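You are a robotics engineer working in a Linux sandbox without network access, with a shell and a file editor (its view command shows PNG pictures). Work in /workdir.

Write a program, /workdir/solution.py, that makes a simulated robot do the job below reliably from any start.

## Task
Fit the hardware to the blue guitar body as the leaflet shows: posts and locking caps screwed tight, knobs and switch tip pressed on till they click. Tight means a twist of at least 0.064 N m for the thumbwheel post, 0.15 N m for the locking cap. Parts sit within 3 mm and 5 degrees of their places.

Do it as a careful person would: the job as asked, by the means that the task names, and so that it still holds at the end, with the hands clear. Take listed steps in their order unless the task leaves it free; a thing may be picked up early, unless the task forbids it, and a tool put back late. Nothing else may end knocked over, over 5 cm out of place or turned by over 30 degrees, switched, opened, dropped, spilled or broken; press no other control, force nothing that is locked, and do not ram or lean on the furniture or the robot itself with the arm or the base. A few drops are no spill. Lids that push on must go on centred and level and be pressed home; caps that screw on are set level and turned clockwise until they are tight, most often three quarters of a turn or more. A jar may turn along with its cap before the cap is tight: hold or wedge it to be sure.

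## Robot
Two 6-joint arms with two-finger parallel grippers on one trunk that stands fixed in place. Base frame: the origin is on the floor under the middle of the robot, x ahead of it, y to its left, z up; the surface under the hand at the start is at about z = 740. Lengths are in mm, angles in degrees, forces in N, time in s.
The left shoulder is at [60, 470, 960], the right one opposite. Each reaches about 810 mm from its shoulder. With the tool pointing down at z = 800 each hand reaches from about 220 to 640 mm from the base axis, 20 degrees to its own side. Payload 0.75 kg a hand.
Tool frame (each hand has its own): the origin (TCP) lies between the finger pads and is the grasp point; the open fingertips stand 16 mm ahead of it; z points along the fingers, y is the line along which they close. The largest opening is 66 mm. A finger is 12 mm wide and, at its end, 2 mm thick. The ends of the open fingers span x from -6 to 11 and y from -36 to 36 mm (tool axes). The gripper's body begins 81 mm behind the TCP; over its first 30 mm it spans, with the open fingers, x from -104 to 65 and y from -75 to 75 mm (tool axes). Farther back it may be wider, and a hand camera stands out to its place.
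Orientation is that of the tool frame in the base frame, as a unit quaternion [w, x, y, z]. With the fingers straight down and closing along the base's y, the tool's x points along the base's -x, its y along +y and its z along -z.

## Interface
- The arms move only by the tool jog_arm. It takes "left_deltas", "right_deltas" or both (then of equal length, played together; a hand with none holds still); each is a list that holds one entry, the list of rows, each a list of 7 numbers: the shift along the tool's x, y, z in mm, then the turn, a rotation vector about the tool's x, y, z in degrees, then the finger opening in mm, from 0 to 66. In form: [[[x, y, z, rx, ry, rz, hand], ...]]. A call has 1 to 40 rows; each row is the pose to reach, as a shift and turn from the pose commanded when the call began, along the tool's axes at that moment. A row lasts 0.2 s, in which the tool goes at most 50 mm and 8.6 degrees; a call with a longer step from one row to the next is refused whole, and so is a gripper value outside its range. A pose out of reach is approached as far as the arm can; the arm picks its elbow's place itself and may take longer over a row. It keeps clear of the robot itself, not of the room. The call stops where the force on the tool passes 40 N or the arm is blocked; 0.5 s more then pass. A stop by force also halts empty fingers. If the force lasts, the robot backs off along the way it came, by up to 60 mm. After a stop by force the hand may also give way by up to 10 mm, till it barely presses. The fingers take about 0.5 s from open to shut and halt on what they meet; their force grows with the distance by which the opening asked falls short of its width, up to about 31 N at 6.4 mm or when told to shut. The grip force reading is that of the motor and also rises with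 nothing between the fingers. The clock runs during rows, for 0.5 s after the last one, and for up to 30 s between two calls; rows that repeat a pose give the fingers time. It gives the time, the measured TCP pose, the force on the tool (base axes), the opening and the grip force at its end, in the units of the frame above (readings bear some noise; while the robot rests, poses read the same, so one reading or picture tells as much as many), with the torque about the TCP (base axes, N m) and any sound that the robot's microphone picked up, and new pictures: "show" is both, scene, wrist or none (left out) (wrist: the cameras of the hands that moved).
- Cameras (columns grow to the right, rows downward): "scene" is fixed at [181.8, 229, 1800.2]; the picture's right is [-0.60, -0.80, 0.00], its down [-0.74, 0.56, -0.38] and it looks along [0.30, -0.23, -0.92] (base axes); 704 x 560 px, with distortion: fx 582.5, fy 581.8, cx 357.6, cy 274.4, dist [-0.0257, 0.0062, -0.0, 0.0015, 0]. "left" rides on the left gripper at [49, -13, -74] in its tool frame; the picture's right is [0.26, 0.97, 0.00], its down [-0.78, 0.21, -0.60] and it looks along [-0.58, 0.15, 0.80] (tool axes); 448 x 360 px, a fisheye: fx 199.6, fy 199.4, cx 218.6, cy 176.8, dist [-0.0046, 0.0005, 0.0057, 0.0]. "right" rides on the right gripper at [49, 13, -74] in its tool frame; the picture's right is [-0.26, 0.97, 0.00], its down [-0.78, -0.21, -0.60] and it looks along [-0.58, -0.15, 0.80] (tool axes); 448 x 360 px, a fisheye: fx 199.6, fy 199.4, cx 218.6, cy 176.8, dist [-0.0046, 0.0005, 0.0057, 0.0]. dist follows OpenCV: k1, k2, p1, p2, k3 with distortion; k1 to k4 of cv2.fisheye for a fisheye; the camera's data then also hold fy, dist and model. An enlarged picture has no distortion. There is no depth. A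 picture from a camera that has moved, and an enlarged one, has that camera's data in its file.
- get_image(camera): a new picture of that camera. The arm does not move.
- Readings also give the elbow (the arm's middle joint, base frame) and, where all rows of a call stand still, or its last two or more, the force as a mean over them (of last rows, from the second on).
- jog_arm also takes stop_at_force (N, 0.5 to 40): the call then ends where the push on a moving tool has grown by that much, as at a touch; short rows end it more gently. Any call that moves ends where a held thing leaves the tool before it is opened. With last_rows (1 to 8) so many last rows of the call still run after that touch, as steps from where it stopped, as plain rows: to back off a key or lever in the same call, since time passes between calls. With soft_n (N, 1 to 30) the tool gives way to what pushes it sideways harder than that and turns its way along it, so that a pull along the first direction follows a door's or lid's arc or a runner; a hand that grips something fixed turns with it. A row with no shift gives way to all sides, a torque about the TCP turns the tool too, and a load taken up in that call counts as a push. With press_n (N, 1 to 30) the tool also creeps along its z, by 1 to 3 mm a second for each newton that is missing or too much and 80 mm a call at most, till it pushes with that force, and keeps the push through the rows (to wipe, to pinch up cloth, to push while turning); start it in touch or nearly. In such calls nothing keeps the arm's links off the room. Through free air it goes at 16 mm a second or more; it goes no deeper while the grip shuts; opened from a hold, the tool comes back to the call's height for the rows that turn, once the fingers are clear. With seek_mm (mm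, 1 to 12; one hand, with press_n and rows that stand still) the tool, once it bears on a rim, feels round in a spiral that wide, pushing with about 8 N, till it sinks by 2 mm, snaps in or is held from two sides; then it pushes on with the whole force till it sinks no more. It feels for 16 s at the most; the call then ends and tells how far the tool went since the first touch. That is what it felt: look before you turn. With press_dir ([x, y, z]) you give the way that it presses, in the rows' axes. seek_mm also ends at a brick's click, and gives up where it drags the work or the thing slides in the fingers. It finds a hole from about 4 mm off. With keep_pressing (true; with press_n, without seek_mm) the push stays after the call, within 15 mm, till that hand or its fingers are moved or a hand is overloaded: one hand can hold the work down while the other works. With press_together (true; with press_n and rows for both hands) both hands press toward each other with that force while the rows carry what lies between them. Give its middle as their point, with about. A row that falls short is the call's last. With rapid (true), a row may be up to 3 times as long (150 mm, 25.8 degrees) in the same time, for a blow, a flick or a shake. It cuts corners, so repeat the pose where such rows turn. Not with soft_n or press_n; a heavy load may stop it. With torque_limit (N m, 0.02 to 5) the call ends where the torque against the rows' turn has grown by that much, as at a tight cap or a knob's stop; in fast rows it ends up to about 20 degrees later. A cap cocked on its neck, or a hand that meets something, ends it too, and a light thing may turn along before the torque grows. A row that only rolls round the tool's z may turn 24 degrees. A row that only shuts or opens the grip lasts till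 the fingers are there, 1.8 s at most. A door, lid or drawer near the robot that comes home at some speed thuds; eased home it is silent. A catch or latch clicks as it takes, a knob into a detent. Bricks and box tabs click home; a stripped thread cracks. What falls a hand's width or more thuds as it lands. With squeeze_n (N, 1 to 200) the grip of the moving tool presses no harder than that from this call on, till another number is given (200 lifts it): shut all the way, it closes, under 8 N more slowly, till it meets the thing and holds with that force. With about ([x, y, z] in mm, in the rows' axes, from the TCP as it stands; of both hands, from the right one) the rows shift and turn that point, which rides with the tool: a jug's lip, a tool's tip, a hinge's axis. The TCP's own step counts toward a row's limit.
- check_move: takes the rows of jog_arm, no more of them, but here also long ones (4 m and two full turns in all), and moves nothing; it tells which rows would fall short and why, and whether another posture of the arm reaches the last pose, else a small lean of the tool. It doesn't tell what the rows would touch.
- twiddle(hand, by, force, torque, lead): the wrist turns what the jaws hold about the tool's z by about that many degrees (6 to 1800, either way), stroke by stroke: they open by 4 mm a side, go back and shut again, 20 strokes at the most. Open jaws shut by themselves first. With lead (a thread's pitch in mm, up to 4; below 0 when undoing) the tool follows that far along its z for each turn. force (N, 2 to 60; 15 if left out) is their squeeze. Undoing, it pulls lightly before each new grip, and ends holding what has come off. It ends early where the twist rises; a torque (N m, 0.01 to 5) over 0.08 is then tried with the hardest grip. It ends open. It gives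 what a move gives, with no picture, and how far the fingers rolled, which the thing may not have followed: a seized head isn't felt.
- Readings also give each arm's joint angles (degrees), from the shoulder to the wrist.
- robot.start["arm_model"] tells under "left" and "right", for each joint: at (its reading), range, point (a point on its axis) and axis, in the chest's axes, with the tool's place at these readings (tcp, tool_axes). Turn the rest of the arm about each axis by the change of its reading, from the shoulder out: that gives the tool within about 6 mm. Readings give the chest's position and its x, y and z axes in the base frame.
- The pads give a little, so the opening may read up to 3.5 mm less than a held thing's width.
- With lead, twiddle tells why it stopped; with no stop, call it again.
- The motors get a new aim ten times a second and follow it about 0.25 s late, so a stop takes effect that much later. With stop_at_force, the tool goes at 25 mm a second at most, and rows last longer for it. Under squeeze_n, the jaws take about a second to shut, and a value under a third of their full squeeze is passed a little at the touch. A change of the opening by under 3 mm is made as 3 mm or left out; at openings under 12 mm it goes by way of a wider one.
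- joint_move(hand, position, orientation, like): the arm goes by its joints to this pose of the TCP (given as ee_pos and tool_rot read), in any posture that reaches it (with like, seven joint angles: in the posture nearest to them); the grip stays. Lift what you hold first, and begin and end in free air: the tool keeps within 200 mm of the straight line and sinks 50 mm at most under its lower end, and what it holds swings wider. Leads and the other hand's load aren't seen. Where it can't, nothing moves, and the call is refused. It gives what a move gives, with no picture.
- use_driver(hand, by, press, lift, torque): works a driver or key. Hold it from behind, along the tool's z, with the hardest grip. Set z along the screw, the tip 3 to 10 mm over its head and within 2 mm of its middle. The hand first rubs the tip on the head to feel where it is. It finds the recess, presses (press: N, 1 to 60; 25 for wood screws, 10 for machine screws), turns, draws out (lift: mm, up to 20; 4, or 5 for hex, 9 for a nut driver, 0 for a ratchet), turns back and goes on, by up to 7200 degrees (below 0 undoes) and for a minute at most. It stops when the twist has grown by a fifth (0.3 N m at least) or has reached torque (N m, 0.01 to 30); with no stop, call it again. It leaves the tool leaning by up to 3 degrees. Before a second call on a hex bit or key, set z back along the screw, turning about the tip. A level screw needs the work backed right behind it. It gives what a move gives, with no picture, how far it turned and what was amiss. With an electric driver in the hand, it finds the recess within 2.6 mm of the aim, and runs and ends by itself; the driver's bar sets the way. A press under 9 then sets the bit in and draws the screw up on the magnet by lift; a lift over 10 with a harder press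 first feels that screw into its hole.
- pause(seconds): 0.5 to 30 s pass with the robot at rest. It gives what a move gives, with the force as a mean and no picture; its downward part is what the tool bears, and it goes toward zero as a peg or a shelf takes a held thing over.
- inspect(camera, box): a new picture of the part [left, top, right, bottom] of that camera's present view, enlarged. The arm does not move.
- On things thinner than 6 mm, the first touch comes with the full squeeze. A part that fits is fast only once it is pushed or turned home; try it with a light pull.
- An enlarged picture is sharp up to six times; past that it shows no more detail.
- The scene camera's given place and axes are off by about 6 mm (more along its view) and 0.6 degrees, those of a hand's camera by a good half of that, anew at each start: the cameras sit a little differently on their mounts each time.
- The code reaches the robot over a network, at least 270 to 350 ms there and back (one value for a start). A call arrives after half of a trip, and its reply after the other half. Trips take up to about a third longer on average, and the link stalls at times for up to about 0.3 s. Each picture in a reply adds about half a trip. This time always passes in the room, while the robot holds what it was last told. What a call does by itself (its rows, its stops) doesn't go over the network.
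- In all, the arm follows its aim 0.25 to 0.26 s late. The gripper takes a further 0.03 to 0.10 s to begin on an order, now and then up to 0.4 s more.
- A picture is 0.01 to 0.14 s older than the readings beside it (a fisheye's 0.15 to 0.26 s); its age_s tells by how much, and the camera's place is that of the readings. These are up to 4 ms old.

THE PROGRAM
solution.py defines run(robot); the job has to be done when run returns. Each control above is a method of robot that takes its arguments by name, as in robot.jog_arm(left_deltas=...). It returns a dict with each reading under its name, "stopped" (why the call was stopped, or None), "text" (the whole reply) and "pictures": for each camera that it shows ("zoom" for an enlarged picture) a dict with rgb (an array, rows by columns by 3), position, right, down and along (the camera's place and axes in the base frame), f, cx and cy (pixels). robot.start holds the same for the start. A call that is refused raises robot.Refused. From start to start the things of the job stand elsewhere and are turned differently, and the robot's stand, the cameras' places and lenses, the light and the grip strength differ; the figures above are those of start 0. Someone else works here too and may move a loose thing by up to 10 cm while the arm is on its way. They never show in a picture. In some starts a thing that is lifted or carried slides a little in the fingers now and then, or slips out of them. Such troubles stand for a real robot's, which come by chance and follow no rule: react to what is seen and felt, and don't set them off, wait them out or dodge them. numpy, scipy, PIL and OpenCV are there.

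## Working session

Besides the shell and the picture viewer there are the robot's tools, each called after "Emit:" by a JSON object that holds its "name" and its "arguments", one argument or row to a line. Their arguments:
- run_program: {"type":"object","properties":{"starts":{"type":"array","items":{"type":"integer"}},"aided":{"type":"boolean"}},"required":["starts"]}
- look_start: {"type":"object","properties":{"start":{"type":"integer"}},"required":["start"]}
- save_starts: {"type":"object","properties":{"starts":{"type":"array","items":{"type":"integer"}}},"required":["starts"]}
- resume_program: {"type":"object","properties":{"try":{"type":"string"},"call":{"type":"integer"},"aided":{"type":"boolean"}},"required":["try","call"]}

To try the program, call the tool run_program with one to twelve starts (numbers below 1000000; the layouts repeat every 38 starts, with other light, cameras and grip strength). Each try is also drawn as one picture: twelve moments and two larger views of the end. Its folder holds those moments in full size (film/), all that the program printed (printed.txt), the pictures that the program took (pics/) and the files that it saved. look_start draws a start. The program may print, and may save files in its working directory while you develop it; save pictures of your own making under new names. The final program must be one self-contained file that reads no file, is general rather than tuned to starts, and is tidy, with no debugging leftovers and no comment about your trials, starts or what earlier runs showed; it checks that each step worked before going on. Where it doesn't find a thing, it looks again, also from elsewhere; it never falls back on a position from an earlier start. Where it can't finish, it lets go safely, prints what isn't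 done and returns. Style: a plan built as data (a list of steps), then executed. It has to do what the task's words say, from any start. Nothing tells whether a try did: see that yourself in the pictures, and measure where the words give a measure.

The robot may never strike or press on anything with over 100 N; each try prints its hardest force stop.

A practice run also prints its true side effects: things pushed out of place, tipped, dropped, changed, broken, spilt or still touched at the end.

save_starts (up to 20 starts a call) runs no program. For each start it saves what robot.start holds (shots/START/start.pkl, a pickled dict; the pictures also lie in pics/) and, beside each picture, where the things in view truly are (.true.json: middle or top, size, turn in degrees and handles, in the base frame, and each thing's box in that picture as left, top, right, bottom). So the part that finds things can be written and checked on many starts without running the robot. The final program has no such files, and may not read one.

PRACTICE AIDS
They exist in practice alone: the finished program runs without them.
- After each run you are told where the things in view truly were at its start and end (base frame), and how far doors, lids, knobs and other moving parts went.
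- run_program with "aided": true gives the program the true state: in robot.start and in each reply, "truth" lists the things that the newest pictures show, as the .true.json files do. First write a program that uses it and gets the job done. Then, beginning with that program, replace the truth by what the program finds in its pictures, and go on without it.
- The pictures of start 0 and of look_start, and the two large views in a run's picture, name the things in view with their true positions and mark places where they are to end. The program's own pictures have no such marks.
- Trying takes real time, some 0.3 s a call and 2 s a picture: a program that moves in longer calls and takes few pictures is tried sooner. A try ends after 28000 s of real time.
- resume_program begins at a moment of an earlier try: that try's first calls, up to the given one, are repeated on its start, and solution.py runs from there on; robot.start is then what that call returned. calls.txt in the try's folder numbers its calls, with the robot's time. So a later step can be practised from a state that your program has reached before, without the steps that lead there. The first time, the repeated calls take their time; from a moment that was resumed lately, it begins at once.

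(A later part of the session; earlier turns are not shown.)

```bash
cd /workdir && cat s/k_work.py
```

```text
# ------------------------------------------------------------------- holding

FULL_SQUEEZE = 200
SLIDES = [np.eye(6)[axis] * amount for axis, size in ((0, 3.5), (2, 3.5), (4, 15)) for amount in (size, -size)]


class Hold:
    """A part in a hand's fingers. Its seat is its pose in the tool's frame."""

    def __init__(self, hand, kind, seat):
        self.hand, self.kind, self.seat, self.width = hand, kind, seat, hand.width

    @property
    def pose(self):
        return self.hand.tool @ self.seat

    @property
    def height(self):
        return self.pose[2, 3]

    @property
    def screen(self):
        return self.kind.screen, self.pose, 1

    @property
    def grasp(self):
        return Grasps(inverse(self.seat)[None], np.array([self.width + 1]), np.zeros(1))

    def tool_for(self, place):
        return place @ inverse(self.seat)

    def turned_from(self, seat):
        return norm(change_to(self.seat, seat)[3:])

    def view(self):
        return self.hand.zoom(ball(apply(self.pose, self.kind.middle), self.kind.radius + 8), detail=8)

    def measure(self):
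        """Take the seat from a picture. The part may have slid, or be the other way up than it seemed."""
        view, kind = self.view(), self.kind
        pivot, place = view.tool @ pose(PINCH), view.tool @ self.seat
        starts = [place] + [pivot @ moved(np.eye(4), slide) @ inverse(pivot) @ place for slide in SLIDES]
        if kind.round:
            starts.append(moved_about(place, apply(place, Z * np.mean(kind.grips[0][3:5])), np.r_[0, 0, 0, 180 * place[:3, 1]]))
        same, *others = [fit([view], kind.shape, start, spread_about(pivot, start, [1.5, 0.2, 1, 2, 4, 2]),
                             2.5 * scale_at(view, place[:3, 3])) for start in starts]
        other = max(others, key=lambda found: found.score)
        self.seat = inverse(view.tool) @ (other if other.score > same.score + 0.07 else same).pose

    def measure_on(self, level):
        """Take the seat from a picture while the underside rests on a level, which settles the part's distance."""
        view = self.view()
        place = slid(self.pose, view, level - self.height)
        found = fit([view], self.kind.shape, place, [1, 1, 0.1, 1.5, 1.5, 1.5], 1.5 * scale_at(view, place[:3, 3]))
        if found.score < 0.45:
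            self.measure()
        else:
            self.seat = inverse(view.tool) @ found.pose

    def facing(self, place, obstacles):
        """Of the poses in which the part lies as in this one, the easiest for the hand; None if there is none."""
        station = Station(self.kind, place, [self.hand], self.grasp, watched=True, slack=15).check(obstacles)
        return station.best_place() if np.isfinite(station.costs.min()) else None

    def land(self, place, height, overshoot, within):
        """Bring the part down on a place from a height, by the shoulder alone."""
        hand, point, level = self.hand, self.seat[:3, 3], place[2, 3]
        hand.settle(self.tool_for(pose(-height * hand.dip(point)) @ place), point, within)
        hand.sink(self.height - level + overshoot, point)
        if self.height > level + 0.5:
            hand.sink(self.height - level + overshoot + 1, point)

    def lower(self, level):
        """Lower the part straight to a level, or until something stops it."""
        hand, before = self.hand, np.inf
        entry = raised(hand.tool, -self.height)
        while level + 0.5 < self.height < before - 1:
            before = self.height
            hand.move(*hand.line_to(raised(entry, max(level - 2, before - 7))), speed=0.3, free=False)

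    def let_go(self, rise):
        hand, tool = self.hand, self.hand.tool
        hand.hold = None
        hand.move(*hand.line_to(lifted(tool, rise)), speed=0.6, grip=self.width + 1 + 2 * GAP)


def lifted(tool, rise):
    """A tool pose drawn up so that the open fingers slide past what is between them."""
    return pose(unit(Z - tool[2, 1] * tool[:3, 1]) * rise) @ tool


# ------------------------------------------------------------------- fitting

ATTEMPTS, HOPS = 16, 16
ASIDE = unit((-0.89, 0, -0.45))        # across the camera's line of sight to the fingertips, in the tool's frame


class Fitter(Lookout):
    """Takes parts from the bench to their places."""

    origin = spot = np.zeros(3)          # where the part in work set out from, and where it last was

    def carry_out(self, step):
        """Fit a part, with as many set-downs and new tries as that takes."""
        part, failures, self.looks = None, 0, []
        for _ in range(ATTEMPTS):
            part = part or self.choose(step, failures)
            self.origin = self.spot = middle_of(part)
            try:
                if step.bears(part, step.seat):
                    if step.fasten(self, part, step):
                        self.bench.mate(None)
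                        self.bench.fitted.append(Found(step.kind, step.place(step.home), 1))
                        return
                    part = self.examine(step)
                part = self.advance(part, step)
            except Trouble as trouble:
                print(f'{step.name}: {trouble}; looking again')
                self.empty_hands()
                part, failures = self.track_down(step), failures + 1
        raise Trouble(f'{ATTEMPTS} attempts were not enough')

    def empty_hands(self):
        """Put down whatever is still held, right where it is."""
        for hold in [hand.hold for hand in self.hands if hand.hold]:
            with contextlib.suppress(Trouble):
                hold.lower(TABLE - 30)
            hold.let_go(28)

    def choose(self, step, failures):
        """The nearest and best seen loose part for a step, or after failures each of the others in turn."""
        if not self.bench.of_kind(step.kind):
            self.hunt(step.kind, sorted(HUNTING_GROUNDS, key=lambda point: norm(point - self.spot[:2])) * 2)
        parts = sorted(self.bench.of_kind(step.kind), key=lambda part: norm(middle_of(part)[:2] - step.at) - 500 * part.score)
        if not parts:
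            raise Trouble(f'no {step.kind.name} is to be seen')
        return parts[failures % len(parts)]

    def track_down(self, step):
        """Look for a part that went astray: on its place if it was near there, and back along its way."""
        if norm(self.spot[:2] - step.at) < 30 + step.kind.radius:
            with contextlib.suppress(Trouble):
                return self.examine(step)
        self.hunt(step.kind, np.linspace(self.spot, self.origin, int(norm(self.spot - self.origin) / 120) + 2))
        return None

    def advance(self, part, step):
        """Take a part one leg of its way. Gives it as it lies afterwards."""
        kind = part.kind
        try:
            transfer = plan(part, step.place(step.seat), self.hands, self.bench.obstacles(part))
        except Trouble:
            self.bench.forget(part)
            raise
        hand, tool = transfer.hand, transfer.source @ transfer.grasp
        self.travel(hand, lifted(tool, 28), opening=max(transfer.opening, 36))
        if part.mated:
            found, tool = part, self.sight_body(hand, step, [(kind.screen, part.pose, 2)]) @ tool
        else:
            found, view = self.look_again(hand, part)
            place = nearest_alike(kind, found.pose, part.pose)
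            if angle_between(place[:3, 2], part.pose[:3, 2]) > 8 or norm(change_to(place, part.pose)[3:]) > 10:
                return found
            expected = pose(part.pose[:3, 3], place[:3, :3]) if norm(middle_of(found) - middle_of(part)) < 5 else place
            tool = fit([view], kind.shape, place, [1.2, 1.2, 0.7, 0.5, 0.5, 3], 5, expected).pose @ inverse(part.pose) @ tool
        self.bench.forget(found)
        try:
            hold = self.pick(kind, transfer, tool)
            if not transfer.final:
                return self.set_down(hold, transfer.target @ transfer.grasp)
            self.put_on(hold, step)
        except Trouble as trouble:
            self.spot = apply(hand.tool, PINCH)
            if not hand.hold:
                raise
            print(f'{step.name}: {trouble}; setting it aside')
            return self.set_aside(hand.hold)
        return self.examine(step)

    def pick(self, kind, transfer, tool):
        """Take up a part from a tool pose."""
        for hand in self.hands:
            hand.clicked = False
        hand = transfer.hand
        hand.move(*hand.line_to(lifted(tool, 14)), opening=transfer.opening)
        hand.move(*hand.line_to(tool), speed=0.4)
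        hand.settle(tool)
        hand.grip(0, squeeze_n=FULL_SQUEEZE)
        seat = pose((apply(inverse(hand.tool), apply(tool, PINCH)) - PINCH) * [1, 0, 1]) @ inverse(transfer.grasp)
        hand.hold = hold = Hold(hand, kind, seat)
        if abs(hand.width - transfer.width + 1) > 4:
            hold.let_go(25)
            raise Trouble('the fingers did not get hold of it')
        hand.move(*hand.line_to(raised(hand.tool, 25)), speed=0.6)
        hold.measure()
        return hold

    def set_down(self, hold, tool):
        """Put a held part down from about this tool pose. Gives it as it lies then."""
        hand, kind = hold.hand, hold.kind
        tool = raised(tool, rise_to_rest(kind, tool @ hold.seat))
        self.travel(hand, raised(tool, 14))
        hand.move(*hand.line_to(raised(tool, 2)), speed=0.4)
        hand.sink(hand.tool[2, 3] - tool[2, 3] + 2.5, hold.seat[:3, 3])
        place = hold.pose
        hold.let_go(28)
        return self.look_again(hand, Found(kind, place, 0))[0]

    def set_aside(self, hold):
        """Put a held part down where that is easiest with the grasp that it has."""
        obstacles = self.bench.obstacles()
        stations = [station.check(obstacles) for station in resting_stations(hold.kind, obstacles, [hold.hand], hold.grasp)]
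        stations = [station for station in stations if np.isfinite(station.costs.min())]
        if not stations:
            raise Trouble('there is no place to set it down')
        place = min(stations, key=lambda station: station.costs.min()).best_place()
        self.spot = place[:3, 3]
        return self.set_down(hold, hold.tool_for(place))

    def sight_body(self, hand, step, screens=()):
        """How the body is shifted as the hand's camera sees it, which makes up for the arm's errors."""
        view = hand.zoom(ball(step.place(0)[:3, 3], 110), [*screens, *self.bench.screens()])
        found = fit([view], LANDMARKS, np.eye(4), spread_about(pose(view.eye), np.eye(4), [1, 1, 1, 0.2, 0.2, 0.2]), 7)
        return found.pose if found.score > 0.4 else np.eye(4)

    def sight_mate(self, hand, step, shift, screens):
        """The shift, as the thing that a step's part goes on bears it out."""
        shape, nominal, single = step.mate
        view = hand.zoom(apply(nominal, shape.points * 1.3), [*screens, *self.bench.screens(single)], detail=6)
        found = fit([view], shape, shift @ nominal, [0.5, 0.5, 0.15, 0.1, 0.1, 0.5], 1.2 * scale_at(view, nominal[:3, 3]))
        return found.pose @ inverse(nominal) if found.seen > 12 and found.score > 0.3 else shift

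    def put_on(self, hold, step):
        """Take a held part to its place, put it on and let go."""
        hand = hold.hand
        for _ in range(2):
            place = hold.facing(step.place(step.seat), self.bench.obstacles())
            if place is None:
                raise Trouble('it cannot be put on as it is held')
            mouth, before = raised(place, step.mouth - step.seat), hold.seat
            self.travel(hand, self.hover(step, hold.tool_for(mouth)))
            hold.measure()
            if hold.turned_from(before) < 8:
                break
        else:
            raise Trouble('it keeps turning in the fingers')
        shift = self.sight_mate(hand, step, self.sight_body(hand, step, [hold.screen]), [hold.screen])
        self.insert(hold, step, mouth, shift)
        self.spot = hold.pose[:3, 3]
        hold.let_go(14)
        self.bench.mate(Found(step.kind, step.place(step.seat), 1, True))

    def hover(self, step, tool):
        """A pose above and beside a tool pose at the mouth, from which the camera sees past the part."""
        aside, height = tool[:3, :3] @ ASIDE, max(14, 30 - step.mouth)
        return pose(Z * height + aside * [1, 1, 0] * max(min(step.kind.radius, 26) + 4 - height * aside[2], 0)) @ tool

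    def insert(self, hold, step, mouth, shift):
        """Lower a part onto its mate. Each landing on the rim rules out a patch of where the opening may be.

        A small part first touches the rim on purpose, which tells how far it is from the camera.
        """
        hand, level, seat = hold.hand, (shift @ mouth)[2, 3], hold.seat
        offsets = np.mgrid[-2:2:41j, -2:2:41j, 0:1].reshape(3, -1).T
        odds = np.exp(-0.5 * (norm(offsets, axis=1) / 0.45) ** 2)
        first = hold.tool_for(shift @ mouth @ pose(Y * step.rim))
        hand.move(*hand.line_to(raised(first, 14))[:-1], hand.within_reach(raised(first, 4)), speed=0.4)
        if step.rim:
            hold.land(shift @ mouth @ pose(Y * step.rim), 4, 6.5, (0.6, 1.5, 3))
            hold.measure_on(level if hold.height > level - 4.5 else hold.height)
            shift = self.sight_mate(hand, step, shift, [hold.screen])
        for _ in range(HOPS):
            if hold.height < level - 1:
                hand.move(*hand.line_to(raised(hand.tool, level - hold.height + 2)), speed=0.3, free=False)
            if hold.turned_from(seat) > 15:
                break
            best = offsets[cv2.GaussianBlur(odds.reshape(41, 41), (0, 0), 10 * step.play).argmax()]
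            hold.land(pose(best) @ shift @ mouth, 2.5, 4.5, (step.play, 1.2, min(60 * step.play / step.kind.radius, 1.5)))
            if hold.height < level - 0.6 and self.sinks_in(hold, step, shift @ mouth):
                return
            hold.measure_on(level if hold.height > level - (0.3 if step.rim else 2) else hold.height)
            shift = self.sight_mate(hand, step, shift, [hold.screen])
            tried = (hold.pose - shift @ mouth)[:3, 3] * [1, 1, 0]
            odds *= 1 - 0.85 * ramp(abs(offsets - tried).max(axis=1), step.play + 0.2, step.play - 0.1)
        hand.move(*hand.line_to(raised(hand.tool, level - hold.height + 15)), speed=0.5)
        raise Trouble('it does not go in')

    def sinks_in(self, hold, step, mouth):
        """Take a part on down from the mouth. Tells whether it went in."""
        depth = step.mouth - step.seat
        if step.snug:
            hold.hand.bear_down((6, 10, 14, 18, 22), hold.seat[:3, 3], depth + 2)
        else:
            hold.lower(mouth[2, 3] - depth)
        way = (hold.pose - mouth)[:3, 3]
        return hold.hand.clicked or (-way[2] > (2 if step.snug else 0.6 * depth)
                                     and norm(way[:2]) < np.clip(0.45 * step.kind.radius, 3.5, 7))

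    def sight_place(self, step):
        """A slanting view of a step's place, its camera set right by the body's landmarks."""
        kind, place = step.kind, step.place(step.seat)
        hand = self.look_at(apply(place, kind.middle), 125 + kind.radius / 2, 48)
        shift = self.sight_body(hand, step, [(kind.screen, place, 3)])
        view = hand.zoom(ball(apply(shift @ place, kind.middle), kind.radius + 14),
                         [(BODY_BLOCK, np.eye(4), 0), *self.bench.screens()], detail=6)
        view.camera = inverse(shift) @ view.camera
        return view

    def examine(self, step):
        """See how a part sits on its place, from up to three sides if it does not sit well. Gives the part."""
        kind, views = step.kind, []
        levels = np.linspace(step.home, step.mouth, int(step.mouth - step.home) // 3 + 2)
        starts = [step.place(level) for level in levels]
        slants = [moved(step.place((step.seat + step.mouth) / 2), np.r_[0, 0, 0, side * axis * 10])
                  for axis in (X, Y) for side in (1, -1)]
        while len(views) < 3:
            views.append(self.sight_place(step))
            reach = 2 * scale_at(views[0], starts[0][:3, 3])
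            fits = [fit(views, kind.shape, start, [0.4, 0.4, 1.5, 1.5, 1.5, 1], reach) for start in starts]
            if len(views) == 3:
                fits += [fit(views, kind.shape, start, [2, 2, 2, 6, 6, 3], 2 * reach) for start in starts[-1:] + slants]
            best = max(fits, key=lambda found: found.score - 0.005 * abs(found.pose[2, 3] - step.seat))
            part = Found(kind, best.pose, best.score, True)
            if part.score > 0.45 and step.bears(part, step.seat):
                break
        if self.bench.mate(part if part.score > 0.4 else None) is None:
            raise Trouble('it is not on its place')
        return part

    # The ways to fasten a part that sits on its mate. Each tells whether it is fast.

    def lay(self, part, step):
        return True

    def press(self, part, step):
        """Press a part on with the shut fingertips until it clicks."""
        for aside in (0 * X, 0 * X, X, -X):
            if any(hand.clicked for hand in self.hands):
                break
            part = self.examine(step) if aside.any() else part
            top = apply(part.pose, 2 * step.kind.middle)
            hand, tool = best_press(top, self.hands, self.bench.obstacles(part), self.idle())
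            tip = apply(inverse(tool), top)
            self.travel(hand, raised(tool, 14), opening=45)
            touch = self.sight_body(hand, step, [(step.kind.screen, part.pose, 2)]) @ tool @ pose(2 * aside)
            hand.move(*hand.line_to(pose(-3 * hand.dip(tip)) @ touch), speed=0.4, grip=0, squeeze_n=FULL_SQUEEZE)
            hand.settle(pose(-3 * hand.dip(tip)) @ touch, tip, (0.6, 1.5, 5))
            hand.sink(8, tip)
            hand.bear_down((13, 18, 23, 28), tip, part.pose[2, 3] - step.home + 4)
            hand.move(*hand.line_to(raised(hand.tool, 14)), speed=0.6)
        return any(hand.clicked for hand in self.hands)

    def screw(self, part, step):
        """Screw a part home and tight. If that fails, undo it so that it can be set anew."""
        for _ in range(2):
            self.twist(part, step, 1.6 * THREAD)
            part = self.examine(step)
            if step.bears(part, step.home):
                return True
        self.twist(part, step, -1.2 * THREAD)
        return False

    def twist(self, part, step, most):
        """Turn a part in strokes until its twist stops the wrist, at the most so far.

        The twist is heeded at first, lest the part be cocked, and again once the fingers have slipped on it a while.
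        """
        hand, tools = best_stroke(step.kind, step.place(step.home), self.hands, self.bench.obstacles(part))
        tools, opening, turned, stops = tools if most > 0 else tools[::-1], step.kind.grips[0][1] + 2 * GAP, 0, 0
        self.travel(hand, raised(tools[0], 16), opening=45)
        tools = self.sight_body(hand, step, [(step.kind.screen, part.pose, 2)]) @ tools
        hand.move(*hand.line_to(lifted(tools[0], 12)), opening=opening)
        hand.move(*hand.line_to(tools[0]), speed=0.4)
        while turned < abs(most) and stops < (2 if turned > THREAD else 5):
            limit = {} if most < 0 or 300 < turned < 1.15 * THREAD else {'torque_limit': 0.09}
            angle, stopped = self.stroke(hand, tools, opening, squeeze_n=step.squeeze, **limit)
            turned, stops = turned + max(angle, 5), stops + 1 if stopped and angle < 60 else 0
        hand.move(*hand.line_to(lifted(hand.tool, 14)), speed=0.6)

    def stroke(self, hand, tools, opening, **options):
        """Grip, turn along the tool poses, let go and come back. Gives the angle, and whether it was cut short."""
        hand.settle(tools[0], within=(1.3, 1.2, 4))
        start = hand.tool
        stopped = not hand.move(*map(hand.within_reach, tools[1:]), free=False, grip=0, **options)
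        angle, width = norm(change_to(hand.tool, start)[3:]), hand.width
        back = [raised(tool, 3) for tool in tools[min(int(angle / 5), len(tools) - 2):0:-1]] + [tools[0]]
        hand.move(*map(hand.within_reach, back), grip=opening)
        if abs(width + 2 * GAP + 1 - opening) > 4:
            raise Trouble('the fingers did not get hold of it')
        return angle, stopped


# ------------------------------------------------------------------- the plan

THREAD = 1450           # about how far the posts and caps turn until they are home


class Step(namedtuple('Step', 'kind at mouth seat home play rim mate fasten squeeze snug', defaults=[FULL_SQUEEZE, False])):
    """A part and its place.

    mouth, seat, home: the heights of its underside where it meets its mate, is let go, and is fastened.
    play: how far off it may be and still go in. rim: how far off it lands squarely on the rim.
    mate: what it goes on. squeeze: the grip for turning it. snug: whether it has to be pushed on while held.
    """

    @property
    def name(self):
        return f'{self.kind.name} at ({self.at[0]:g}, {self.at[1]:g})'

    def place(self, level):
        return pose((*self.at, level))

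    def bears(self, part, level):
        """Whether a part sits squarely on this place, at the level or below."""
        slack = self.mouth - self.seat if self.snug else 2.4
        return (part.mated and part.pose[2, 3] < level + slack and norm(part.pose[:2, 3] - self.at) < 2.5
                and angle_between(part.pose[:3, 2], Z) < (4 if self.kind.radius > 30 else 6))


def on(shape, at, level=0, pair=False):
    """A mate: its shape, its pose, and the shape of which it may be a pair."""
    return joined((shape, 0, [(43, 0), (-43, 0)])) if pair else shape, pose((*at, level)), shape


PLAN = [
    Step(BLACK_PICKUP, CAVITIES[0], 0, -16, -16, 0.4, 0, on(CAVITY, CAVITIES[0]), Fitter.lay),
    Step(CREAM_PICKUP, CAVITIES[1], 0, -16, -16, 0.4, 0, on(CAVITY, CAVITIES[1]), Fitter.lay),
    Step(RING, CAVITIES[0], 10, 0, 0, 0.4, 0, on(BLACK_PICKUP.shape, CAVITIES[0], -16), Fitter.lay),
    Step(RING, CAVITIES[1], 10, 0, 0, 0.4, 0, on(CREAM_PICKUP.shape, CAVITIES[1], -16), Fitter.lay),
    *[Step(POST, at, 0.15, -6.2, -9.7, 0.5, 5, on(BUSHING, at), Fitter.screw, squeeze=20) for at in BUSHINGS],
    Step(BRIDGE, (0, 44), 17.3, 6.2, 6.2, 0.5, 0, on(POST.shape, (0, 44), -9.7, pair=True), Fitter.lay),
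    *[Step(SADDLE, (x, 44), 18, 14, 14, 0.3, 5.5, on(BRIDGE.shape, (0, 44), 6.2), Fitter.lay) for x in POCKETS[::-1]],
    Step(TAILPIECE, (0, 92), 22.6, 2, 2, 0.4, 0, on(STUD, (0, 92), pair=True), Fitter.lay),
    *[Step(CAP, at, 22.6, 19.3, 14.8, 0.5, 6.5, on(STUD, at), Fitter.screw) for at in STUDS],
    *[Step(KNOB, at, 15.4, 4.7, 2.3, 0.6, 0, on(POT, at), Fitter.press) for at in POTS],
    Step(TIP, SWITCH, 15, 4.8, 4.8, 0.6, 3, on(LEVER, SWITCH), Fitter.press, snug=True),
]


def run(robot):
    fitter, remaining = Fitter(robot), list(PLAN)
    try:
        fitter.prepare()
        while remaining:
            fitter.carry_out(remaining[0])
            remaining.pop(0)
    except Trouble as trouble:
        print(f'Stopped: {trouble}. Not done: ' + ', '.join(step.name for step in remaining))
    with contextlib.suppress(Trouble):
        fitter.empty_hands()
        for hand in list(fitter.out):
            fitter.park(hand)
```

```bash
cd /workdir && cat s/d_view.py s/e_bench.py
```

```text
# -------------------------------------------------------------------- vision

Fit = namedtuple('Fit', 'pose score information seen')
Edges = namedtuple('Edges', 'points pixels normals slopes weights outward')


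def shrunk(picture, factor):
    """An enlarged picture at a coarser scale."""
    size = 4 * round(len(picture['rgb']) * min(factor, 1) / 4)
    factor = size / len(picture['rgb'])
    return {**picture, 'rgb': cv2.resize(picture['rgb'], (size, size), interpolation=cv2.INTER_AREA), 'f': picture['f'] * factor,
            'cx': (picture['cx'] + 0.5) * factor - 0.5, 'cy': (picture['cy'] + 0.5) * factor - 0.5}


class View:
    """A picture, the pose of its camera, and the shapes that stand in the way."""

    def __init__(self, picture, camera, screens=(), tint=0.0):
        self.rgb, self.camera, self.screens, self.tint = picture['rgb'], camera, list(screens), tint
        self.focal = np.array([picture['f'], picture.get('fy', picture['f'])])
        self.centre = np.array([picture['cx'], picture['cy']])
        self.fisheye = picture.get('model') == 'fisheye'
        self.bend = np.r_[picture['dist'][::-1], 1] if self.fisheye else None
        self.size = np.array(self.rgb.shape[1::-1])
        self.use(self.rgb)

    def use(self, image):
        """Take the edges from this image."""
        image = cv2.GaussianBlur(np.atleast_3d(image).astype(np.float32), (0, 0), 0.8)
        self.slope = [cv2.Sobel(image, cv2.CV_32F, *axis, scale=1 / 8) for axis in ((1, 0), (0, 1))]
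        self.grain = 1.5 + 3 * np.median(norm(np.dstack(self.slope), axis=2))

    @property
    def eye(self):
        return self.camera[:3, 3]

    def project(self, points):
        local = apply(inverse(self.camera), points)
        side, ahead = local[..., :2], local[..., 2:]
        if self.fisheye:
            angle = np.arctan2(norm(side, axis=-1, keepdims=True), ahead)
            return unit(side) * angle * np.polyval(self.bend, angle ** 2) * self.focal + self.centre
        return side / np.maximum(ahead, 1e-3) * self.focal + self.centre

    def rays(self, pixels):
        side = (np.asarray(pixels, float) - self.centre) / self.focal
        ahead = np.ones_like(side[..., :1])
        if self.fisheye:
            angle = spread = norm(side, axis=-1, keepdims=True)
            for _ in range(4):
                angle = spread / np.polyval(self.bend, angle ** 2)
            side, ahead = unit(side) * np.sin(angle), np.cos(angle)
        return unit(np.concatenate([side, ahead], axis=-1)) @ self.camera[:3, :3].T

    def on_level(self, pixels, z):
        rays = self.rays(pixels)
        return self.eye + rays * (z - self.eye[2]) / np.minimum(rays[..., 2:], -1e-3)

    def sample(self, image, points):
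        """The values of an image of this view at the points."""
        columns, rows = np.clip(self.project(points) + 0.5, 0, self.size - 1).astype(int).T
        return image[rows, columns]

    def shows(self, points, border=3):
        """Which of the points lie in the picture with nothing in front of them."""
        pixels = self.project(points)
        shown = ((pixels > border) & (pixels < self.size - 1 - border)).all(axis=1)
        if self.fisheye:
            shown &= norm(pixels - self.centre, axis=1) < 1.05 * self.focal[0]
        for shape, place, margin in self.screens:
            back = inverse(place)
            shown[shown] = ~shape.hides(apply(back, points[shown]), apply(back, self.eye), margin)
        return shown

    def edges_of(self, shape, place):
        """Where the shape's edges would lie in the picture, and how they move with it."""
        seen, silhouette = shape.visible_edges(apply(inverse(place), self.eye))
        points = apply(place, shape.points[seen])
        shown = self.shows(points)
        seen, points = seen[shown], points[shown]
        pixels, *shifted = self.project(points + 0.01 * np.eye(4, 3, -1)[:, None])
        rates = np.stack(shifted - pixels, axis=-1) / 0.01
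        steps = np.einsum('nij,nj->ni', rates, shape.steps[seen] @ place[:3, :3].T)
        normals = unit(steps[:, ::-1] * [1, -1])
        slopes = np.einsum('ni,nij->nj', normals, rates)
        outward = np.sign((slopes * ((shape.left + shape.right)[seen] @ place[:3, :3].T)).sum(axis=1))
        return Edges(points, pixels, normals, slopes, np.minimum(norm(steps, axis=1) / 4, 1),
                     outward * silhouette[shown])

    def edges_near(self, edges, reach):
        """The offsets and strengths of the picture's edges across each expected one."""
        offsets = np.arange(-np.ceil(reach) - 1, np.ceil(reach) + 2)
        where = (edges.pixels[:, None] + offsets[:, None] * edges.normals[:, None]).astype(np.float32)
        dx, dy = (np.atleast_3d(cv2.remap(slope, where, None, cv2.INTER_LINEAR)) for slope in self.slope)
        nx, ny = edges.normals.T[:, :, None, None]
        across, along = norm(dx * nx + dy * ny, axis=2), norm(dx * ny - dy * nx, axis=2)
        before, here, after = across[:, :-2], across[:, 1:-1], across[:, 2:]
        peak = (here > before) & (here >= after)
        clean = (np.maximum(here - along[:, 1:-1], 0) / self.grain) ** 2
        shift = 0.5 * (before - after) / np.minimum(before - 2 * here + after, -1e-6)
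        return offsets[1:-1] + shift * peak, peak * clean / (1 + clean)


def fit(views, shape, start, spread, reach, expected=None):
    """The pose near the start at which the shape's edges match the pictures best.

    spread: the standard deviations (or covariance) of the pose about the expected one.
    reach: how many pixels off the edges may be at the start.
    """
    expected = start if expected is None else expected
    prior = np.diag([*np.ones(6), 1 / 0.4, shape.radius / 0.3]) ** 2     # also unknown: the blur's width, the exact size
    prior[:6, :6] = np.linalg.inv(np.diag(np.square(spread)) if np.ndim(spread) == 1 else spread)
    place, looks = start, np.zeros(2)
    while True:
        reach = max(reach, 3)
        sampled = [(view, view.edges_of(shape, place)) for view in views]
        sampled = [(edges, *view.edges_near(edges, reach)) for view, edges in sampled if len(edges.points)]
        if not sampled:
            return Fit(place, 0.0, np.zeros((6, 6)), 0.0)
        edges = Edges(*map(np.concatenate, zip(*[sample[0] for sample in sampled])))
        offsets, strengths = (np.vstack([sample[k] for sample in sampled]) for k in (1, 2))
        rates = np.c_[edges.slopes, np.radians(np.cross(edges.points - place[:3, 3], edges.slopes)), edges.outward,
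                      ((edges.points - apply(place, shape.points.mean(axis=0))) * edges.slopes).sum(axis=1)]
        pull = prior @ np.r_[change_to(expected, place), 0, 0]
        change = np.r_[np.zeros(6), looks]
        for width in np.geomspace(reach / 2.2, reach / 4.5, 5):
            match = strengths * np.exp(-0.5 * ((offsets - (rates @ change)[:, None]) / width) ** 2)
            share = match / (match.sum(axis=1, keepdims=True) + 0.15) * edges.weights[:, None] / width ** 2
            information = rates.T @ (rates * share.sum(axis=1, keepdims=True))
            change = np.linalg.solve(information + prior, rates.T @ (share * offsets).sum(axis=1) + pull)
        place, looks = moved(place, change[:6]), change[6:]
        if reach == 3:
            break
        reach /= 1.7
    match = strengths * np.exp(-0.5 * (offsets - (rates @ change)[:, None]) ** 2)
    information = information[:6, :6] - information[:6, 6:] @ np.linalg.solve((information + prior)[6:, 6:], information[6:, :6])
    return Fit(place, np.average(match.max(axis=1), weights=edges.weights), information, edges.weights.sum())



# --------------------------------------------------------------------- bench

class Relief:
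    """Heights over the bench, on a grid of millimetres."""

    CORNER, SIZE = np.array([-380, -620]), (860, 1240)

    def __init__(self, heights):
        self.heights = np.array(np.broadcast_to(heights, self.SIZE), np.float32)

    def add(self, points, top=None, convex=True):
        """Raise the cells under a solid to its top."""
        cells = np.round(points[:, 1::-1] - self.CORNER[::-1]).astype(np.int32)
        low, high = np.maximum(cells.min(axis=0), 0), np.maximum(cells.max(axis=0) + 1, 0)
        patch = self.heights[low[1]:high[1], low[0]:high[0]]
        if patch.size:
            mask = np.zeros(patch.shape, np.uint8)
            cv2.fillPoly(mask, [(cv2.convexHull(cells) if convex else cells) - low], 1)
            np.maximum(patch, points[:, 2].max() if top is None else top, out=patch, where=mask > 0)

    def at(self, points):
        cells = (np.asarray(points)[..., :2] - self.CORNER + 0.5).astype(np.intp)
        return self.heights[cells[..., 0].clip(0, self.SIZE[0] - 1), cells[..., 1].clip(0, self.SIZE[1] - 1)]

    def widened(self, margin):
        return Relief(cv2.dilate(self.heights, cv2.getStructuringElement(cv2.MORPH_ELLIPSE, (2 * margin + 1,) * 2)))


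GROUND = Relief(TABLE)
for solid in [MAT_BOARD, NECK_POCKET] + RACKS:
    GROUND.add(solid)
GROUND.add(OUTLINE, 0, convex=False)
BODY_AREA = Relief(np.where(GROUND.heights > -20, 0, TABLE)).widened(3)
BODY_FACE = Relief(np.where(GROUND.heights == 0, 0, 1))
for at in CAVITIES:
    BODY_FACE.add(oblong(35.5, 19.5, 1, at))
BODY_FACE = BODY_FACE.widened(3)
SCATTER = 1.5 * np.array([X, -X, Y, -Y])
TABLE_TOP = oblong(275, 560, TABLE, (55, -10))
LEAFLET = np.array([(x, y, TABLE + z) for x, z in ((0, 0), (145, 260), (170, 0)) for y in (-212, 212)])
LEAFLET_SHAPE = Shape([LEAFLET], spacing=100)
FITTINGS = ([lathe((7, 0), (7, 2), at=at, sides=12) for at in BUSHINGS + STUDS + POTS]
            + [lathe((3, 0), (3, 22.6), at=at, sides=8) for at in STUDS]
            + [lathe((3, 0), (3, 15.4), at=at, sides=8) for at in POTS]
            + [lathe((16, 0), (16, 1), at=SWITCH), lathe((7, 0), (7, 4), at=SWITCH), lathe((2, 0), (2, 15), at=SWITCH)])


def colour_classes(rgb, tint):
    """How far each pixel belongs to each colour class. The mat and the table share one tint."""
    red, green, blue = cv2.split(cv2.GaussianBlur(rgb.astype(np.float32), (0, 0), 0.8) + 10)
    cool = np.log(blue / red) - tint - 0.1 * ramp(red, 160, 265)
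    grey = ramp(cool, 0.08, 0.24) * ramp(np.log(blue / red), 0.45, 0.25)
    yellow = ramp(cool, -0.05, -0.2) * ramp(np.log(blue / green), -0.35, -0.6) * ramp(red, 55, 80)
    pale = ramp(np.log(green * green / red / blue), 0.25, 0.33) * ramp(green, 120, 150)
    glare = 0.7 * ramp(green, 225, 245) * ramp(blue, 185, 205)
    gold = np.maximum.reduce([ramp(cool, -0.25, -0.45) * ramp(red, 55, 80), yellow, pale, glare])
    dark = np.maximum(grey * ramp(green, 160, 125), ramp(np.maximum(red, blue), 60, 45))
    classes = [gold, grey * ramp(green, 115, 150), dark, grey * ramp(green, 35, 80), np.maximum(gold, grey)]
    return np.dstack(classes).astype(np.float32)


def tint_of(views):
    """The ratio of blue to red in which a camera shows the mat."""
    points = np.mgrid[-160:160:8, -420:420:8, MAT:MAT + 1].reshape(3, -1).T
    points = points[GROUND.widened(30).at(points) == MAT]
    colours = np.vstack([view.sample(view.rgb, points[view.shows(points)]) for view in views]) + 10.0
    return np.median(np.log(colours[:, 2] / colours[:, 0]))


def best_match(scores, spots, weights, headings):
    """The pose at which a pattern of weighted spots collects most from scores(points) on the table."""
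    step, half = 3, 250
    cells = np.mgrid[-half:half, -half:half].transpose(1, 2, 0) * step
    image = scores(cells).astype(np.float32)
    reach = int(norm(spots, axis=1).max() / step) + 1
    results = []
    for heading in headings:
        pattern = np.zeros((2 * reach + 1,) * 2, np.float32)
        np.add.at(pattern, tuple((np.round(spots @ turn(Z * heading)[:2, :2].T / step).astype(int) + reach).T), weights)
        _, score, _, (column, row) = cv2.minMaxLoc(cv2.filter2D(image, -1, pattern, borderType=cv2.BORDER_CONSTANT))
        results.append((score / abs(weights).sum(), heading, *cells[row, column]))
    score, heading, x, y = max(results)
    return pose((x, y, 0), turn(Z * heading)), score


def find_body(view):
    """The rough pose of the blue body in a picture, and how well it matches."""
    def scores(cells):
        points = np.c_[cells.reshape(-1, 2), np.zeros(cells.size // 2)]
        colours = view.sample(view.rgb, points)
        return ((2 * blueness(colours) - 1) * (colours.max(axis=1) > 70) * view.shows(points)).reshape(cells.shape[:2])
    spots = np.mgrid[-150:150:3, -210:210:3].reshape(2, -1).T
    spots = spots[GROUND.at(spots) == 0]
    return best_match(scores, spots, np.ones(len(spots)), range(-12, 13, 4))


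def blueness(rgb):
    rgb = rgb.astype(np.float32)
    return np.clip((rgb[..., 2] - rgb[..., 0] - 8) / (rgb[..., 2] + 20) * 5, 0, 1)


def find_leaflet(views):
    """The leaflet's pose: where the bare table ends behind the mat."""
    def scores(cells):
        points = np.c_[cells.reshape(-1, 2), np.full(cells.size // 2, TABLE)]
        behind = np.flatnonzero((points[:, 0] > 172) & (points[:, 0] < 420) & (abs(points[:, 1]) < 420))
        bare, paper = np.zeros((2, len(points)))
        for view in views:
            shown = behind[view.shows(points[behind]) & (GROUND.at(view.on_level(view.project(points[behind]), 0)) < 0)]
            red, green, blue = view.sample(view.rgb, points[shown]).T + 10.0
            cool = np.log(blue / red) - view.tint
            bare[shown] += (abs(cool - 0.05) < 0.15) & (green > 100)
            paper[shown] += (cool > 0.25) & (green > 100)
        return np.where(bare > 0.3 * paper, -1, np.sign(paper)).reshape(cells.shape[:2])
    spots = np.mgrid[-18:60:3, -234:235:3].reshape(2, -1).T
    inside = (spots[:, 0] >= 0) & (abs(spots[:, 1]) <= 210)
    rim = (spots[:, 0] < 18) | (abs(spots[:, 1]) > 186)
    return best_match(scores, spots[rim], np.where(inside, 1.0, -1.0)[rim], np.arange(-21, 22, 1.5))
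```

```bash
cd /workdir && cat s/e_find.py s/f_kinematics.py
```

```text
# ------------------------------------------------------------- finding parts

Found = namedtuple('Found', 'kind pose score mated', defaults=[False])      # mated: whether it is on its place
UNSEEN = 0.35       # what a hidden pixel counts for as any colour


def middle_of(part):
    return apply(part.pose, part.kind.middle)


def outline_in(view, points):
    """The outline of a convex solid in a picture, cut off behind the camera."""
    points = points[(points - view.eye) @ view.camera[:3, 2] > 5]
    return cv2.convexHull(np.clip(view.project(points), -1e4, 1e4).astype(np.int32)) if len(points) else None


def classify(view, known=()):
    """Give a view its colour classes, and mark the pixels where a loose part could show."""
    view.classes = colour_classes(view.rgb, view.tint)
    pixels = np.mgrid[:view.size[1]:4, :view.size[0]:4][::-1].reshape(2, -1).T + 1.5
    points = view.on_level(pixels, TABLE)
    free = (abs(points[:, :2] - TABLE_TOP[:, :2].mean(axis=0)) < np.ptp(TABLE_TOP[:, :2], axis=0) / 2).all(axis=1)
    free[free] = view.shows(points[free], -5)
    on_body = np.array([BODY_AREA.at(view.on_level(pixels, z)) == 0 for z in np.linspace(MAT, 0, 6)])
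    top = view.on_level(pixels, 0)
    free &= ~on_body.any(axis=0)
    free[on_body[-1]] = view.shows(top[on_body[-1]], -5) & (BODY_FACE.at(top[on_body[-1]]) == 0)
    view.free = cv2.resize(free.reshape(view.size[::-1] // 4).astype(np.uint8), tuple(view.size), interpolation=0)
    hide(view, known)


def hide(view, solids, margin=2):
    """Mark the pixels that known solids explain."""
    for points in solids:
        outline = outline_in(view, points)
        if outline is not None:
            cv2.fillConvexPoly(view.free, outline, 0)
            cv2.polylines(view.free, [outline], True, 0, int(2 * margin * scale_at(view, points.mean(axis=0))) + 1)


def scale_at(view, point):
    """Pixels to the millimetre."""
    sight = point - view.eye
    return view.focal[0] / (norm(sight) if view.fisheye else max(sight @ view.camera[:3, 2], norm(sight) / 3))


class Window:
    """A square of a view's colour classes around a point, as seen face on."""

    def __init__(self, view, centre, half, cell):
        self.eye, self.centre, self.cell, self.half = view.eye, centre, cell, int(half / cell) + 1
        self.ahead = unit(centre - view.eye)
        right = unit(np.cross(self.ahead, view.camera[:3, 1]))
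        self.axes = np.array([right, np.cross(self.ahead, right)])
        where = view.project(self.points(self.half)).astype(np.float32)
        blur = max(cell * scale_at(view, centre) / 2, 0.3)
        free = cv2.remap(view.free.astype(np.float32), where, None, cv2.INTER_LINEAR)
        self.classes = [cv2.remap(cv2.GaussianBlur(layer, (0, 0), blur), where, None, cv2.INTER_LINEAR) * free
                        + UNSEEN * (1 - free) for layer in cv2.split(view.classes)]

    def points(self, half):
        return self.centre + np.mgrid[-half:half + 1, -half:half + 1][::-1].transpose(1, 2, 0) * self.cell @ self.axes

    def scores(self, kind, place, half):
        """For each shift of a part, how well its colours show on it and no part shows around it.

        Where chrome mirrors the bench it looks like the bench, so it hardly counts there.
        """
        rays = unit(self.points(half) - self.eye)
        pieces, normals = kind.screen.cast(apply(inverse(place), self.eye), rays.reshape(-1, 3) @ place[:3, :3])
        normals = normals.reshape(rays.shape) @ place[:3, :3].T
        mirrored = rays[..., 2] - 2 * (rays * normals).sum(axis=2) * normals[..., 2] < 0.1
        paint = np.take([*kind.colours, -1], pieces).reshape(mirrored.shape)
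        paint[(paint == -1) & (cv2.dilate((paint != -1).astype(np.uint8), np.ones((5, 5))) > 0)] = PART
        masks = {colour: (paint == colour) * np.where(mirrored & (colour == CHROME), 0.015, 1) for colour in (*kind.colours, PART)}
        areas = {colour: mask.sum() + 0.2 for colour, mask in masks.items()}
        total = sum(np.sqrt(areas[colour]) for colour in set(kind.colours))
        return sum(cv2.matchTemplate(self.classes[colour], masks[colour].astype(np.float32), cv2.TM_CCORR)
                   / (-area if colour == PART else np.sqrt(area) * total) for colour, area in areas.items())

    def best(self, kind, place, half):
        """The best score of a part, and its pose for that, shifted on the level."""
        _, score, _, cells = cv2.minMaxLoc(self.scores(kind, place, half))
        shift = (np.array(cells) + half - self.half) * self.cell @ self.axes
        return score, pose(shift - self.ahead * shift[2] / self.ahead[2]) @ place


def colour_score(kind, place, view):
    """How well a view's colours bear out a part at this pose, from 0 to 1."""
    window = Window(view, apply(place, kind.middle), 1.2 * kind.radius, kind.radius / 24)
    return window.scores(kind, place, window.half)[0, 0]


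def levels_under(kind, place):
    """The lowest and highest ground near a part, and the ground under its middle."""
    heights = GROUND.at(apply(place, kind.shape.points * [1.05, 1.05, 1]) + SCATTER[:, None])
    return heights.min(), heights.max(), GROUND.at(apply(place, kind.middle))


def guesses(kind, view, pixel, reach, rests, count):
    """The resting poses near a line of sight whose silhouettes match the colours best."""
    level = next((z for z in (0, MAT) if GROUND.at(view.on_level(pixel, z + kind.middle[2])) >= z), TABLE)
    centre = view.on_level(pixel, level + kind.middle[2])
    cell = kind.radius / (24 if kind.radius > 30 else 14)
    half = int(kind.radius / cell) + 4
    window = Window(view, centre, (half + 1) * cell + reach, cell)
    results = []
    for rest in rests:
        best = [window.best(kind, kind.resting(rest, heading, centre, level), half)
                for heading in kind.headings(rest, 6 if kind.radius > 30 else 15)]
        results += [this for last, this, following in zip(best[-1:] + best, best, best[1:] + best[:1])
                    if this[0] >= max(last[0], following[0])]
    results.sort(key=lambda result: -result[0])
    return [place for score, place in results[:count] if score > max(0.2, results[0][0] - 0.25)]


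def slid(place, view, rise):
    """A pose moved along the line of sight until it is higher by the rise."""
    sight = place[:3, 3] - view.eye
    return pose(sight * rise / sight[2]) @ place


def rise_to_rest(kind, place):
    """How far a part has to rise so that it just touches the ground."""
    points = apply(place, kind.shape.points)
    return (GROUND.at(points) - points[:, 2]).max()


def tipped(kind, place):
    """The poses in which a part may lie that has tipped over a step near it."""
    middle, ring = apply(place, kind.middle), circle(kind.radius, 0)
    downhill = -unit(GROUND.at(middle + ring) @ ring)
    angles = [min(range(0, 50, 3), key=lambda angle: rise_to_rest(kind, moved_about(place, middle, np.r_[
        downhill * shift, np.cross(Z, downhill) * angle]))) for shift in (0, 4)]
    angles = {angles[0], angles[1] if abs(angles[1] - angles[0]) > 9 else angles[0]} - {0}
    return [moved_about(place, middle, np.r_[0, 0, 0, np.cross(Z, downhill) * angle]) for angle in angles]


def refine(kind, guess, views):
    """The part as it lies near a guessed resting pose: squarely on one level, or tipped at a step."""
    def result(found, level):
        colours = np.mean([colour_score(kind, found.pose, view) for view in views])
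        return Found(kind, found.pose, (found.score + colours) / 2 - 0.02 * (not level))

    reach = np.clip(0.15 * kind.radius * scale_at(views[0], guess[:3, 3]), 3, 12)
    low, high, under = levels_under(kind, guess)
    results = []
    for level in {low, high, under}:
        start = slid(guess, views[0], level - apply(guess, kind.corners)[:, 2].min())
        if level in levels_under(kind, start):
            found = fit(views, kind.shape, start, [4, 4, 0.3, 0.3, 0.3, 10], reach)
            results.append(result(found, len(set(levels_under(kind, found.pose))) == 1 or lies_flat(kind, found.pose)))
    for start in tipped(kind, guess) if high > low else []:
        for spread in ([4, 4, 2, 8, 8, 10], [2, 2, 1, 4, 4, 5]):
            rise = np.clip(rise_to_rest(kind, start), *np.array([low, high]) - apply(start, kind.corners)[:, 2].min())
            start = (found := fit(views, kind.shape, slid(start, views[0], rise), spread, reach)).pose
        results.append(result(found, False))
    return max(results, key=lambda found: found.score, default=Found(kind, guess, 0))


def lies_flat(kind, place):
    """Whether a part that overhangs a step is borne by the level under its middle."""
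    level = apply(place, kind.corners)[:, 2].min()
    return (abs(GROUND.at(apply(place, kind.middle) + 2 * SCATTER) - level) < 1).all() and \
        levels_under(kind, place)[1] < level + 1


def search(kind, views, pixel, reach, rests=None):
    """The best match for a kind of part around a pixel of the first view."""
    results = []
    for guess in guesses(kind, views[0], pixel, reach, rests or kind.rests, 4):
        corners = apply(guess, kind.corners[::4])
        others = [view for view in views[1:] if view.shows(corners).mean() > 0.8]
        others.sort(key=lambda view: -scale_at(view, guess[:3, 3]))
        results.append(refine(kind, guess, views[:1] + others[:2]))
    return max(results, key=lambda found: found.score, default=Found(kind, np.eye(4), 0))


def patches(view):
    """The unexplained coloured patches of a view: their middle pixels, sizes, main colours and wholeness."""
    strong = ((view.classes[..., PART] > 0.55) & (view.free > 0)).astype(np.uint8)
    count, labels, boxes, _ = cv2.connectedComponentsWithStats(cv2.morphologyEx(strong, cv2.MORPH_CLOSE, np.ones((5, 5))))
    cut = set(labels[cv2.erode(view.free, np.ones((5, 5)), borderValue=0) == 0])
    for label in range(1, count):
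        left, top, width, height, area = boxes[label]
        pixel = np.array([left + width / 2, top + height / 2])
        scale = scale_at(view, view.on_level(pixel, MAT))
        if area > max(14 * scale ** 2, 10):
            yield pixel, max(width, height) / scale, view.classes[labels == label].mean(axis=0), label not in cut


def find_parts(views, large):
    """The large or the small parts that explain the first view's patches. They are then marked as explained."""
    view, parts = views[0], []
    for pixel, size, colours, whole in sorted(patches(view), key=lambda patch: -patch[1]):
        for _ in range(3):
            kinds = [kind for kind in KINDS if (kind.radius > 30) == large and size > 0.7 * kind.radius
                     and colours[list(kind.colours)].max() > 0.4 * colours[PART]]
            matches = [search(kind, views, pixel, max(size - kind.radius, kind.radius) / 2) for kind in kinds]
            best = max(matches, key=lambda found: found.score, default=None)
            if best is None or best.score < 0.45:
                break
            points = apply(best.pose, best.kind.shape.points)
            if view.shows(points).mean() < (0.6 if large and best.score > 0.6 else 0.85) or \
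                    view.sample(view.free, points).mean() < 0.5:
                break
            parts.append(best)
            for other in views:
                hide(other, [apply(best.pose, piece) for piece in best.kind.pieces])
            if size < 2.6 * best.kind.radius:
                break
    return parts

# ---------------------------------------------------------------- kinematics

SIDES = {'left': -1, 'right': 1}
JOINT_AXES = np.array([Z, Y, Y, Z, Y, Z])
LINKS = np.array([[0, 0, 0], [59.55, 0, 300], [0, 0, 300], [0, 0, 0], [0, 0, 0], [0, 0, 199.74]])
JOINT_RANGE = np.array([[-150, -95, 20, -160, 12, -168], [150, 66, 168, 160, 120, 168]])
LONGEST_SPAN = 592
MOUNTS = {'left': pose((48.63, -12.85, -73.8), turn((-31.18, -23.96, 72.45))),
          'right': pose((48.63, 12.85, -73.8), turn((-25.72, -33.37, 100.82)))}


def chain(joints):
    """The joints' axes and origins and the tool's pose, seen from the shoulder."""
    rotation, place, axes, origins = np.eye(3), np.zeros(3), [], []
    for angle, axis, link in zip(joints, JOINT_AXES, LINKS):
        axes.append(rotation @ axis)
        origins.append(place)
        rotation = rotation @ turn(axis * angle)
        place = place + rotation @ link
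    return np.array(axes), np.array(origins), pose(place, rotation)


def forward(joints):
    return chain(joints)[2]


def span_of(tools):
    """How far the wrist is from the shoulder."""
    return norm(tools[..., :3, 3] - LINKS[5, 2] * tools[..., :3, 2], axis=-1)


def backward(tools):
    """The joint angles for tool poses seen from the shoulder; NaN beyond the arm's reach."""
    wrist = tools[..., :3, 3] - LINKS[5, 2] * tools[..., :3, 2]
    upper, lower, span = norm(LINKS[1]), norm(LINKS[2]), span_of(tools)
    span = np.where((span > 10) & (span < upper + lower), span, np.nan)
    crank = np.arctan2(LINKS[1, 0], LINKS[1, 2])
    waist = np.arctan2(wrist[..., 1], wrist[..., 0])
    shoulder = np.arccos(wrist[..., 2] / span) - np.arccos((upper ** 2 + span ** 2 - lower ** 2) / (2 * upper * span))
    elbow = np.arccos((span ** 2 - upper ** 2 - lower ** 2) / (2 * upper * lower))
    cos, sin, cos_pitch, sin_pitch = np.cos(waist), np.sin(waist), np.cos(shoulder + elbow), np.sin(shoulder + elbow)
    forearm = np.stack([cos * cos_pitch, sin * cos_pitch, -sin_pitch, -sin, cos, 0 * cos,
                        cos * sin_pitch, sin * sin_pitch, cos_pitch], axis=-1).reshape(*cos.shape, 3, 3)
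    rest = np.moveaxis(forearm @ tools[..., :3, :3], (-2, -1), (0, 1))
    return np.degrees(np.stack([waist, shoulder - crank, elbow + crank, np.arctan2(rest[1, 2], rest[0, 2]),
                                np.arccos(rest[2, 2].clip(-1, 1)), np.arctan2(rest[2, 1], -rest[2, 0])], axis=-1))


def jacobian(joints):
    """The tool's shift and turn for one degree of each joint."""
    axes, origins, tool = chain(joints)
    return np.vstack([np.radians(np.cross(axes, tool[:3, 3] - origins)).T, axes.T])


def weight_on(joints):
    """Gravity's torque about each joint, roughly in N m."""
    axes, origins, tool = chain(joints)
    centres = np.array([0.65 * origins[2], (origins[2] + origins[3]) / 2, apply(tool, (-15, 0, -110))])
    carried = np.array([[1, 1, 1], [1, 1, 1], [0, 1, 1], [0, 0, 1], [0, 0, 1], [0, 0, 1]])
    levers = carried @ centres - carried.sum(axis=1, keepdims=True) * origins
    return (axes[:, 1] * levers[:, 0] - axes[:, 0] * levers[:, 1]) / 100


class Calibration:
    """Where a hand and its camera truly are, as learnt from pictures of known shapes."""

    SHIFT, OFFSET, FLEX, MOUNT = slice(0, 3), slice(3, 9), slice(9, 15), slice(15, 21)
    SPREAD = np.r_[70, 70, 4, 2, 0.7, 0.8, 3, 3, 3, 1e-3, 0.05, 0.1, 0.3, 0.3, 0.3, 3.5, 3.5, 4, 0.3, 0.3, 0.3]
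    PLAY = np.r_[0.35, 0.35, 0.35, 0.1, 0.1, 0.1]

    def __init__(self, side, shoulder):
        self.side, self.nominal = side, shoulder
        self.errors, self.sightings = np.zeros(len(self.SPREAD)), []
        self.covariance = np.diag(self.SPREAD ** 2)

    @property
    def shoulder(self):
        return pose(self.errors[self.SHIFT]) @ self.nominal

    @property
    def mount(self):
        return moved(MOUNTS[self.side], self.errors[self.MOUNT])

    def bend(self, joints):
        return self.errors[self.OFFSET] + self.errors[self.FLEX] * weight_on(joints)

    def tool(self, joints):
        return self.shoulder @ forward(joints + self.bend(joints))

    def camera(self, joints):
        return self.tool(joints) @ self.mount

    def joints(self, tool):
        """The joint readings at which the tool truly has this pose."""
        true = backward(inverse(self.shoulder) @ tool)
        return true if np.isnan(true[0]) else true - self.bend(true - self.errors[self.OFFSET])

    def strain(self, tools):
        """The rough joint readings for many tool poses, and how awkward each pose is; infinite out of reach."""
        tools = inverse(self.shoulder) @ tools
        joints, span = backward(tools) - self.errors[self.OFFSET], span_of(tools)
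        room = np.minimum(joints - JOINT_RANGE[0], JOINT_RANGE[1] - joints).min(axis=-1)
        return joints, np.where((room > 0) & (span < LONGEST_SPAN), ramp(span, 560, 600) ** 2 + ramp(room, 15, 0), np.inf)

    def note(self, joints, seen, information):
        """Add a shape's pose as the camera saw it: the body's, or with no joints the fingers'."""
        self.sightings.append((joints, seen, information))

    def misfits(self, errors):
        self.errors = errors
        rows = [errors / self.SPREAD]
        for joints, seen, information in self.sightings:
            camera = self.mount if joints is None else self.camera(joints)
            rows.append(information @ change_to(np.eye(4), camera @ seen))
        return np.concatenate(rows)

    def solve(self):
        result = least_squares(self.misfits, self.errors, x_scale=self.SPREAD, loss='soft_l1', f_scale=2, max_nfev=12)
        self.errors, self.covariance = result.x, np.linalg.inv(result.jac.T @ result.jac)

    def weigh(self, found, eye, play):
        """The weights for a fit's misfit, allowing for the play of the arm."""
        covariance = np.linalg.inv(found.information / 4 + np.eye(6) * 1e-4) + spread_about(pose(eye), np.eye(4), play)
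        return np.linalg.cholesky(np.linalg.inv(covariance)).T
```

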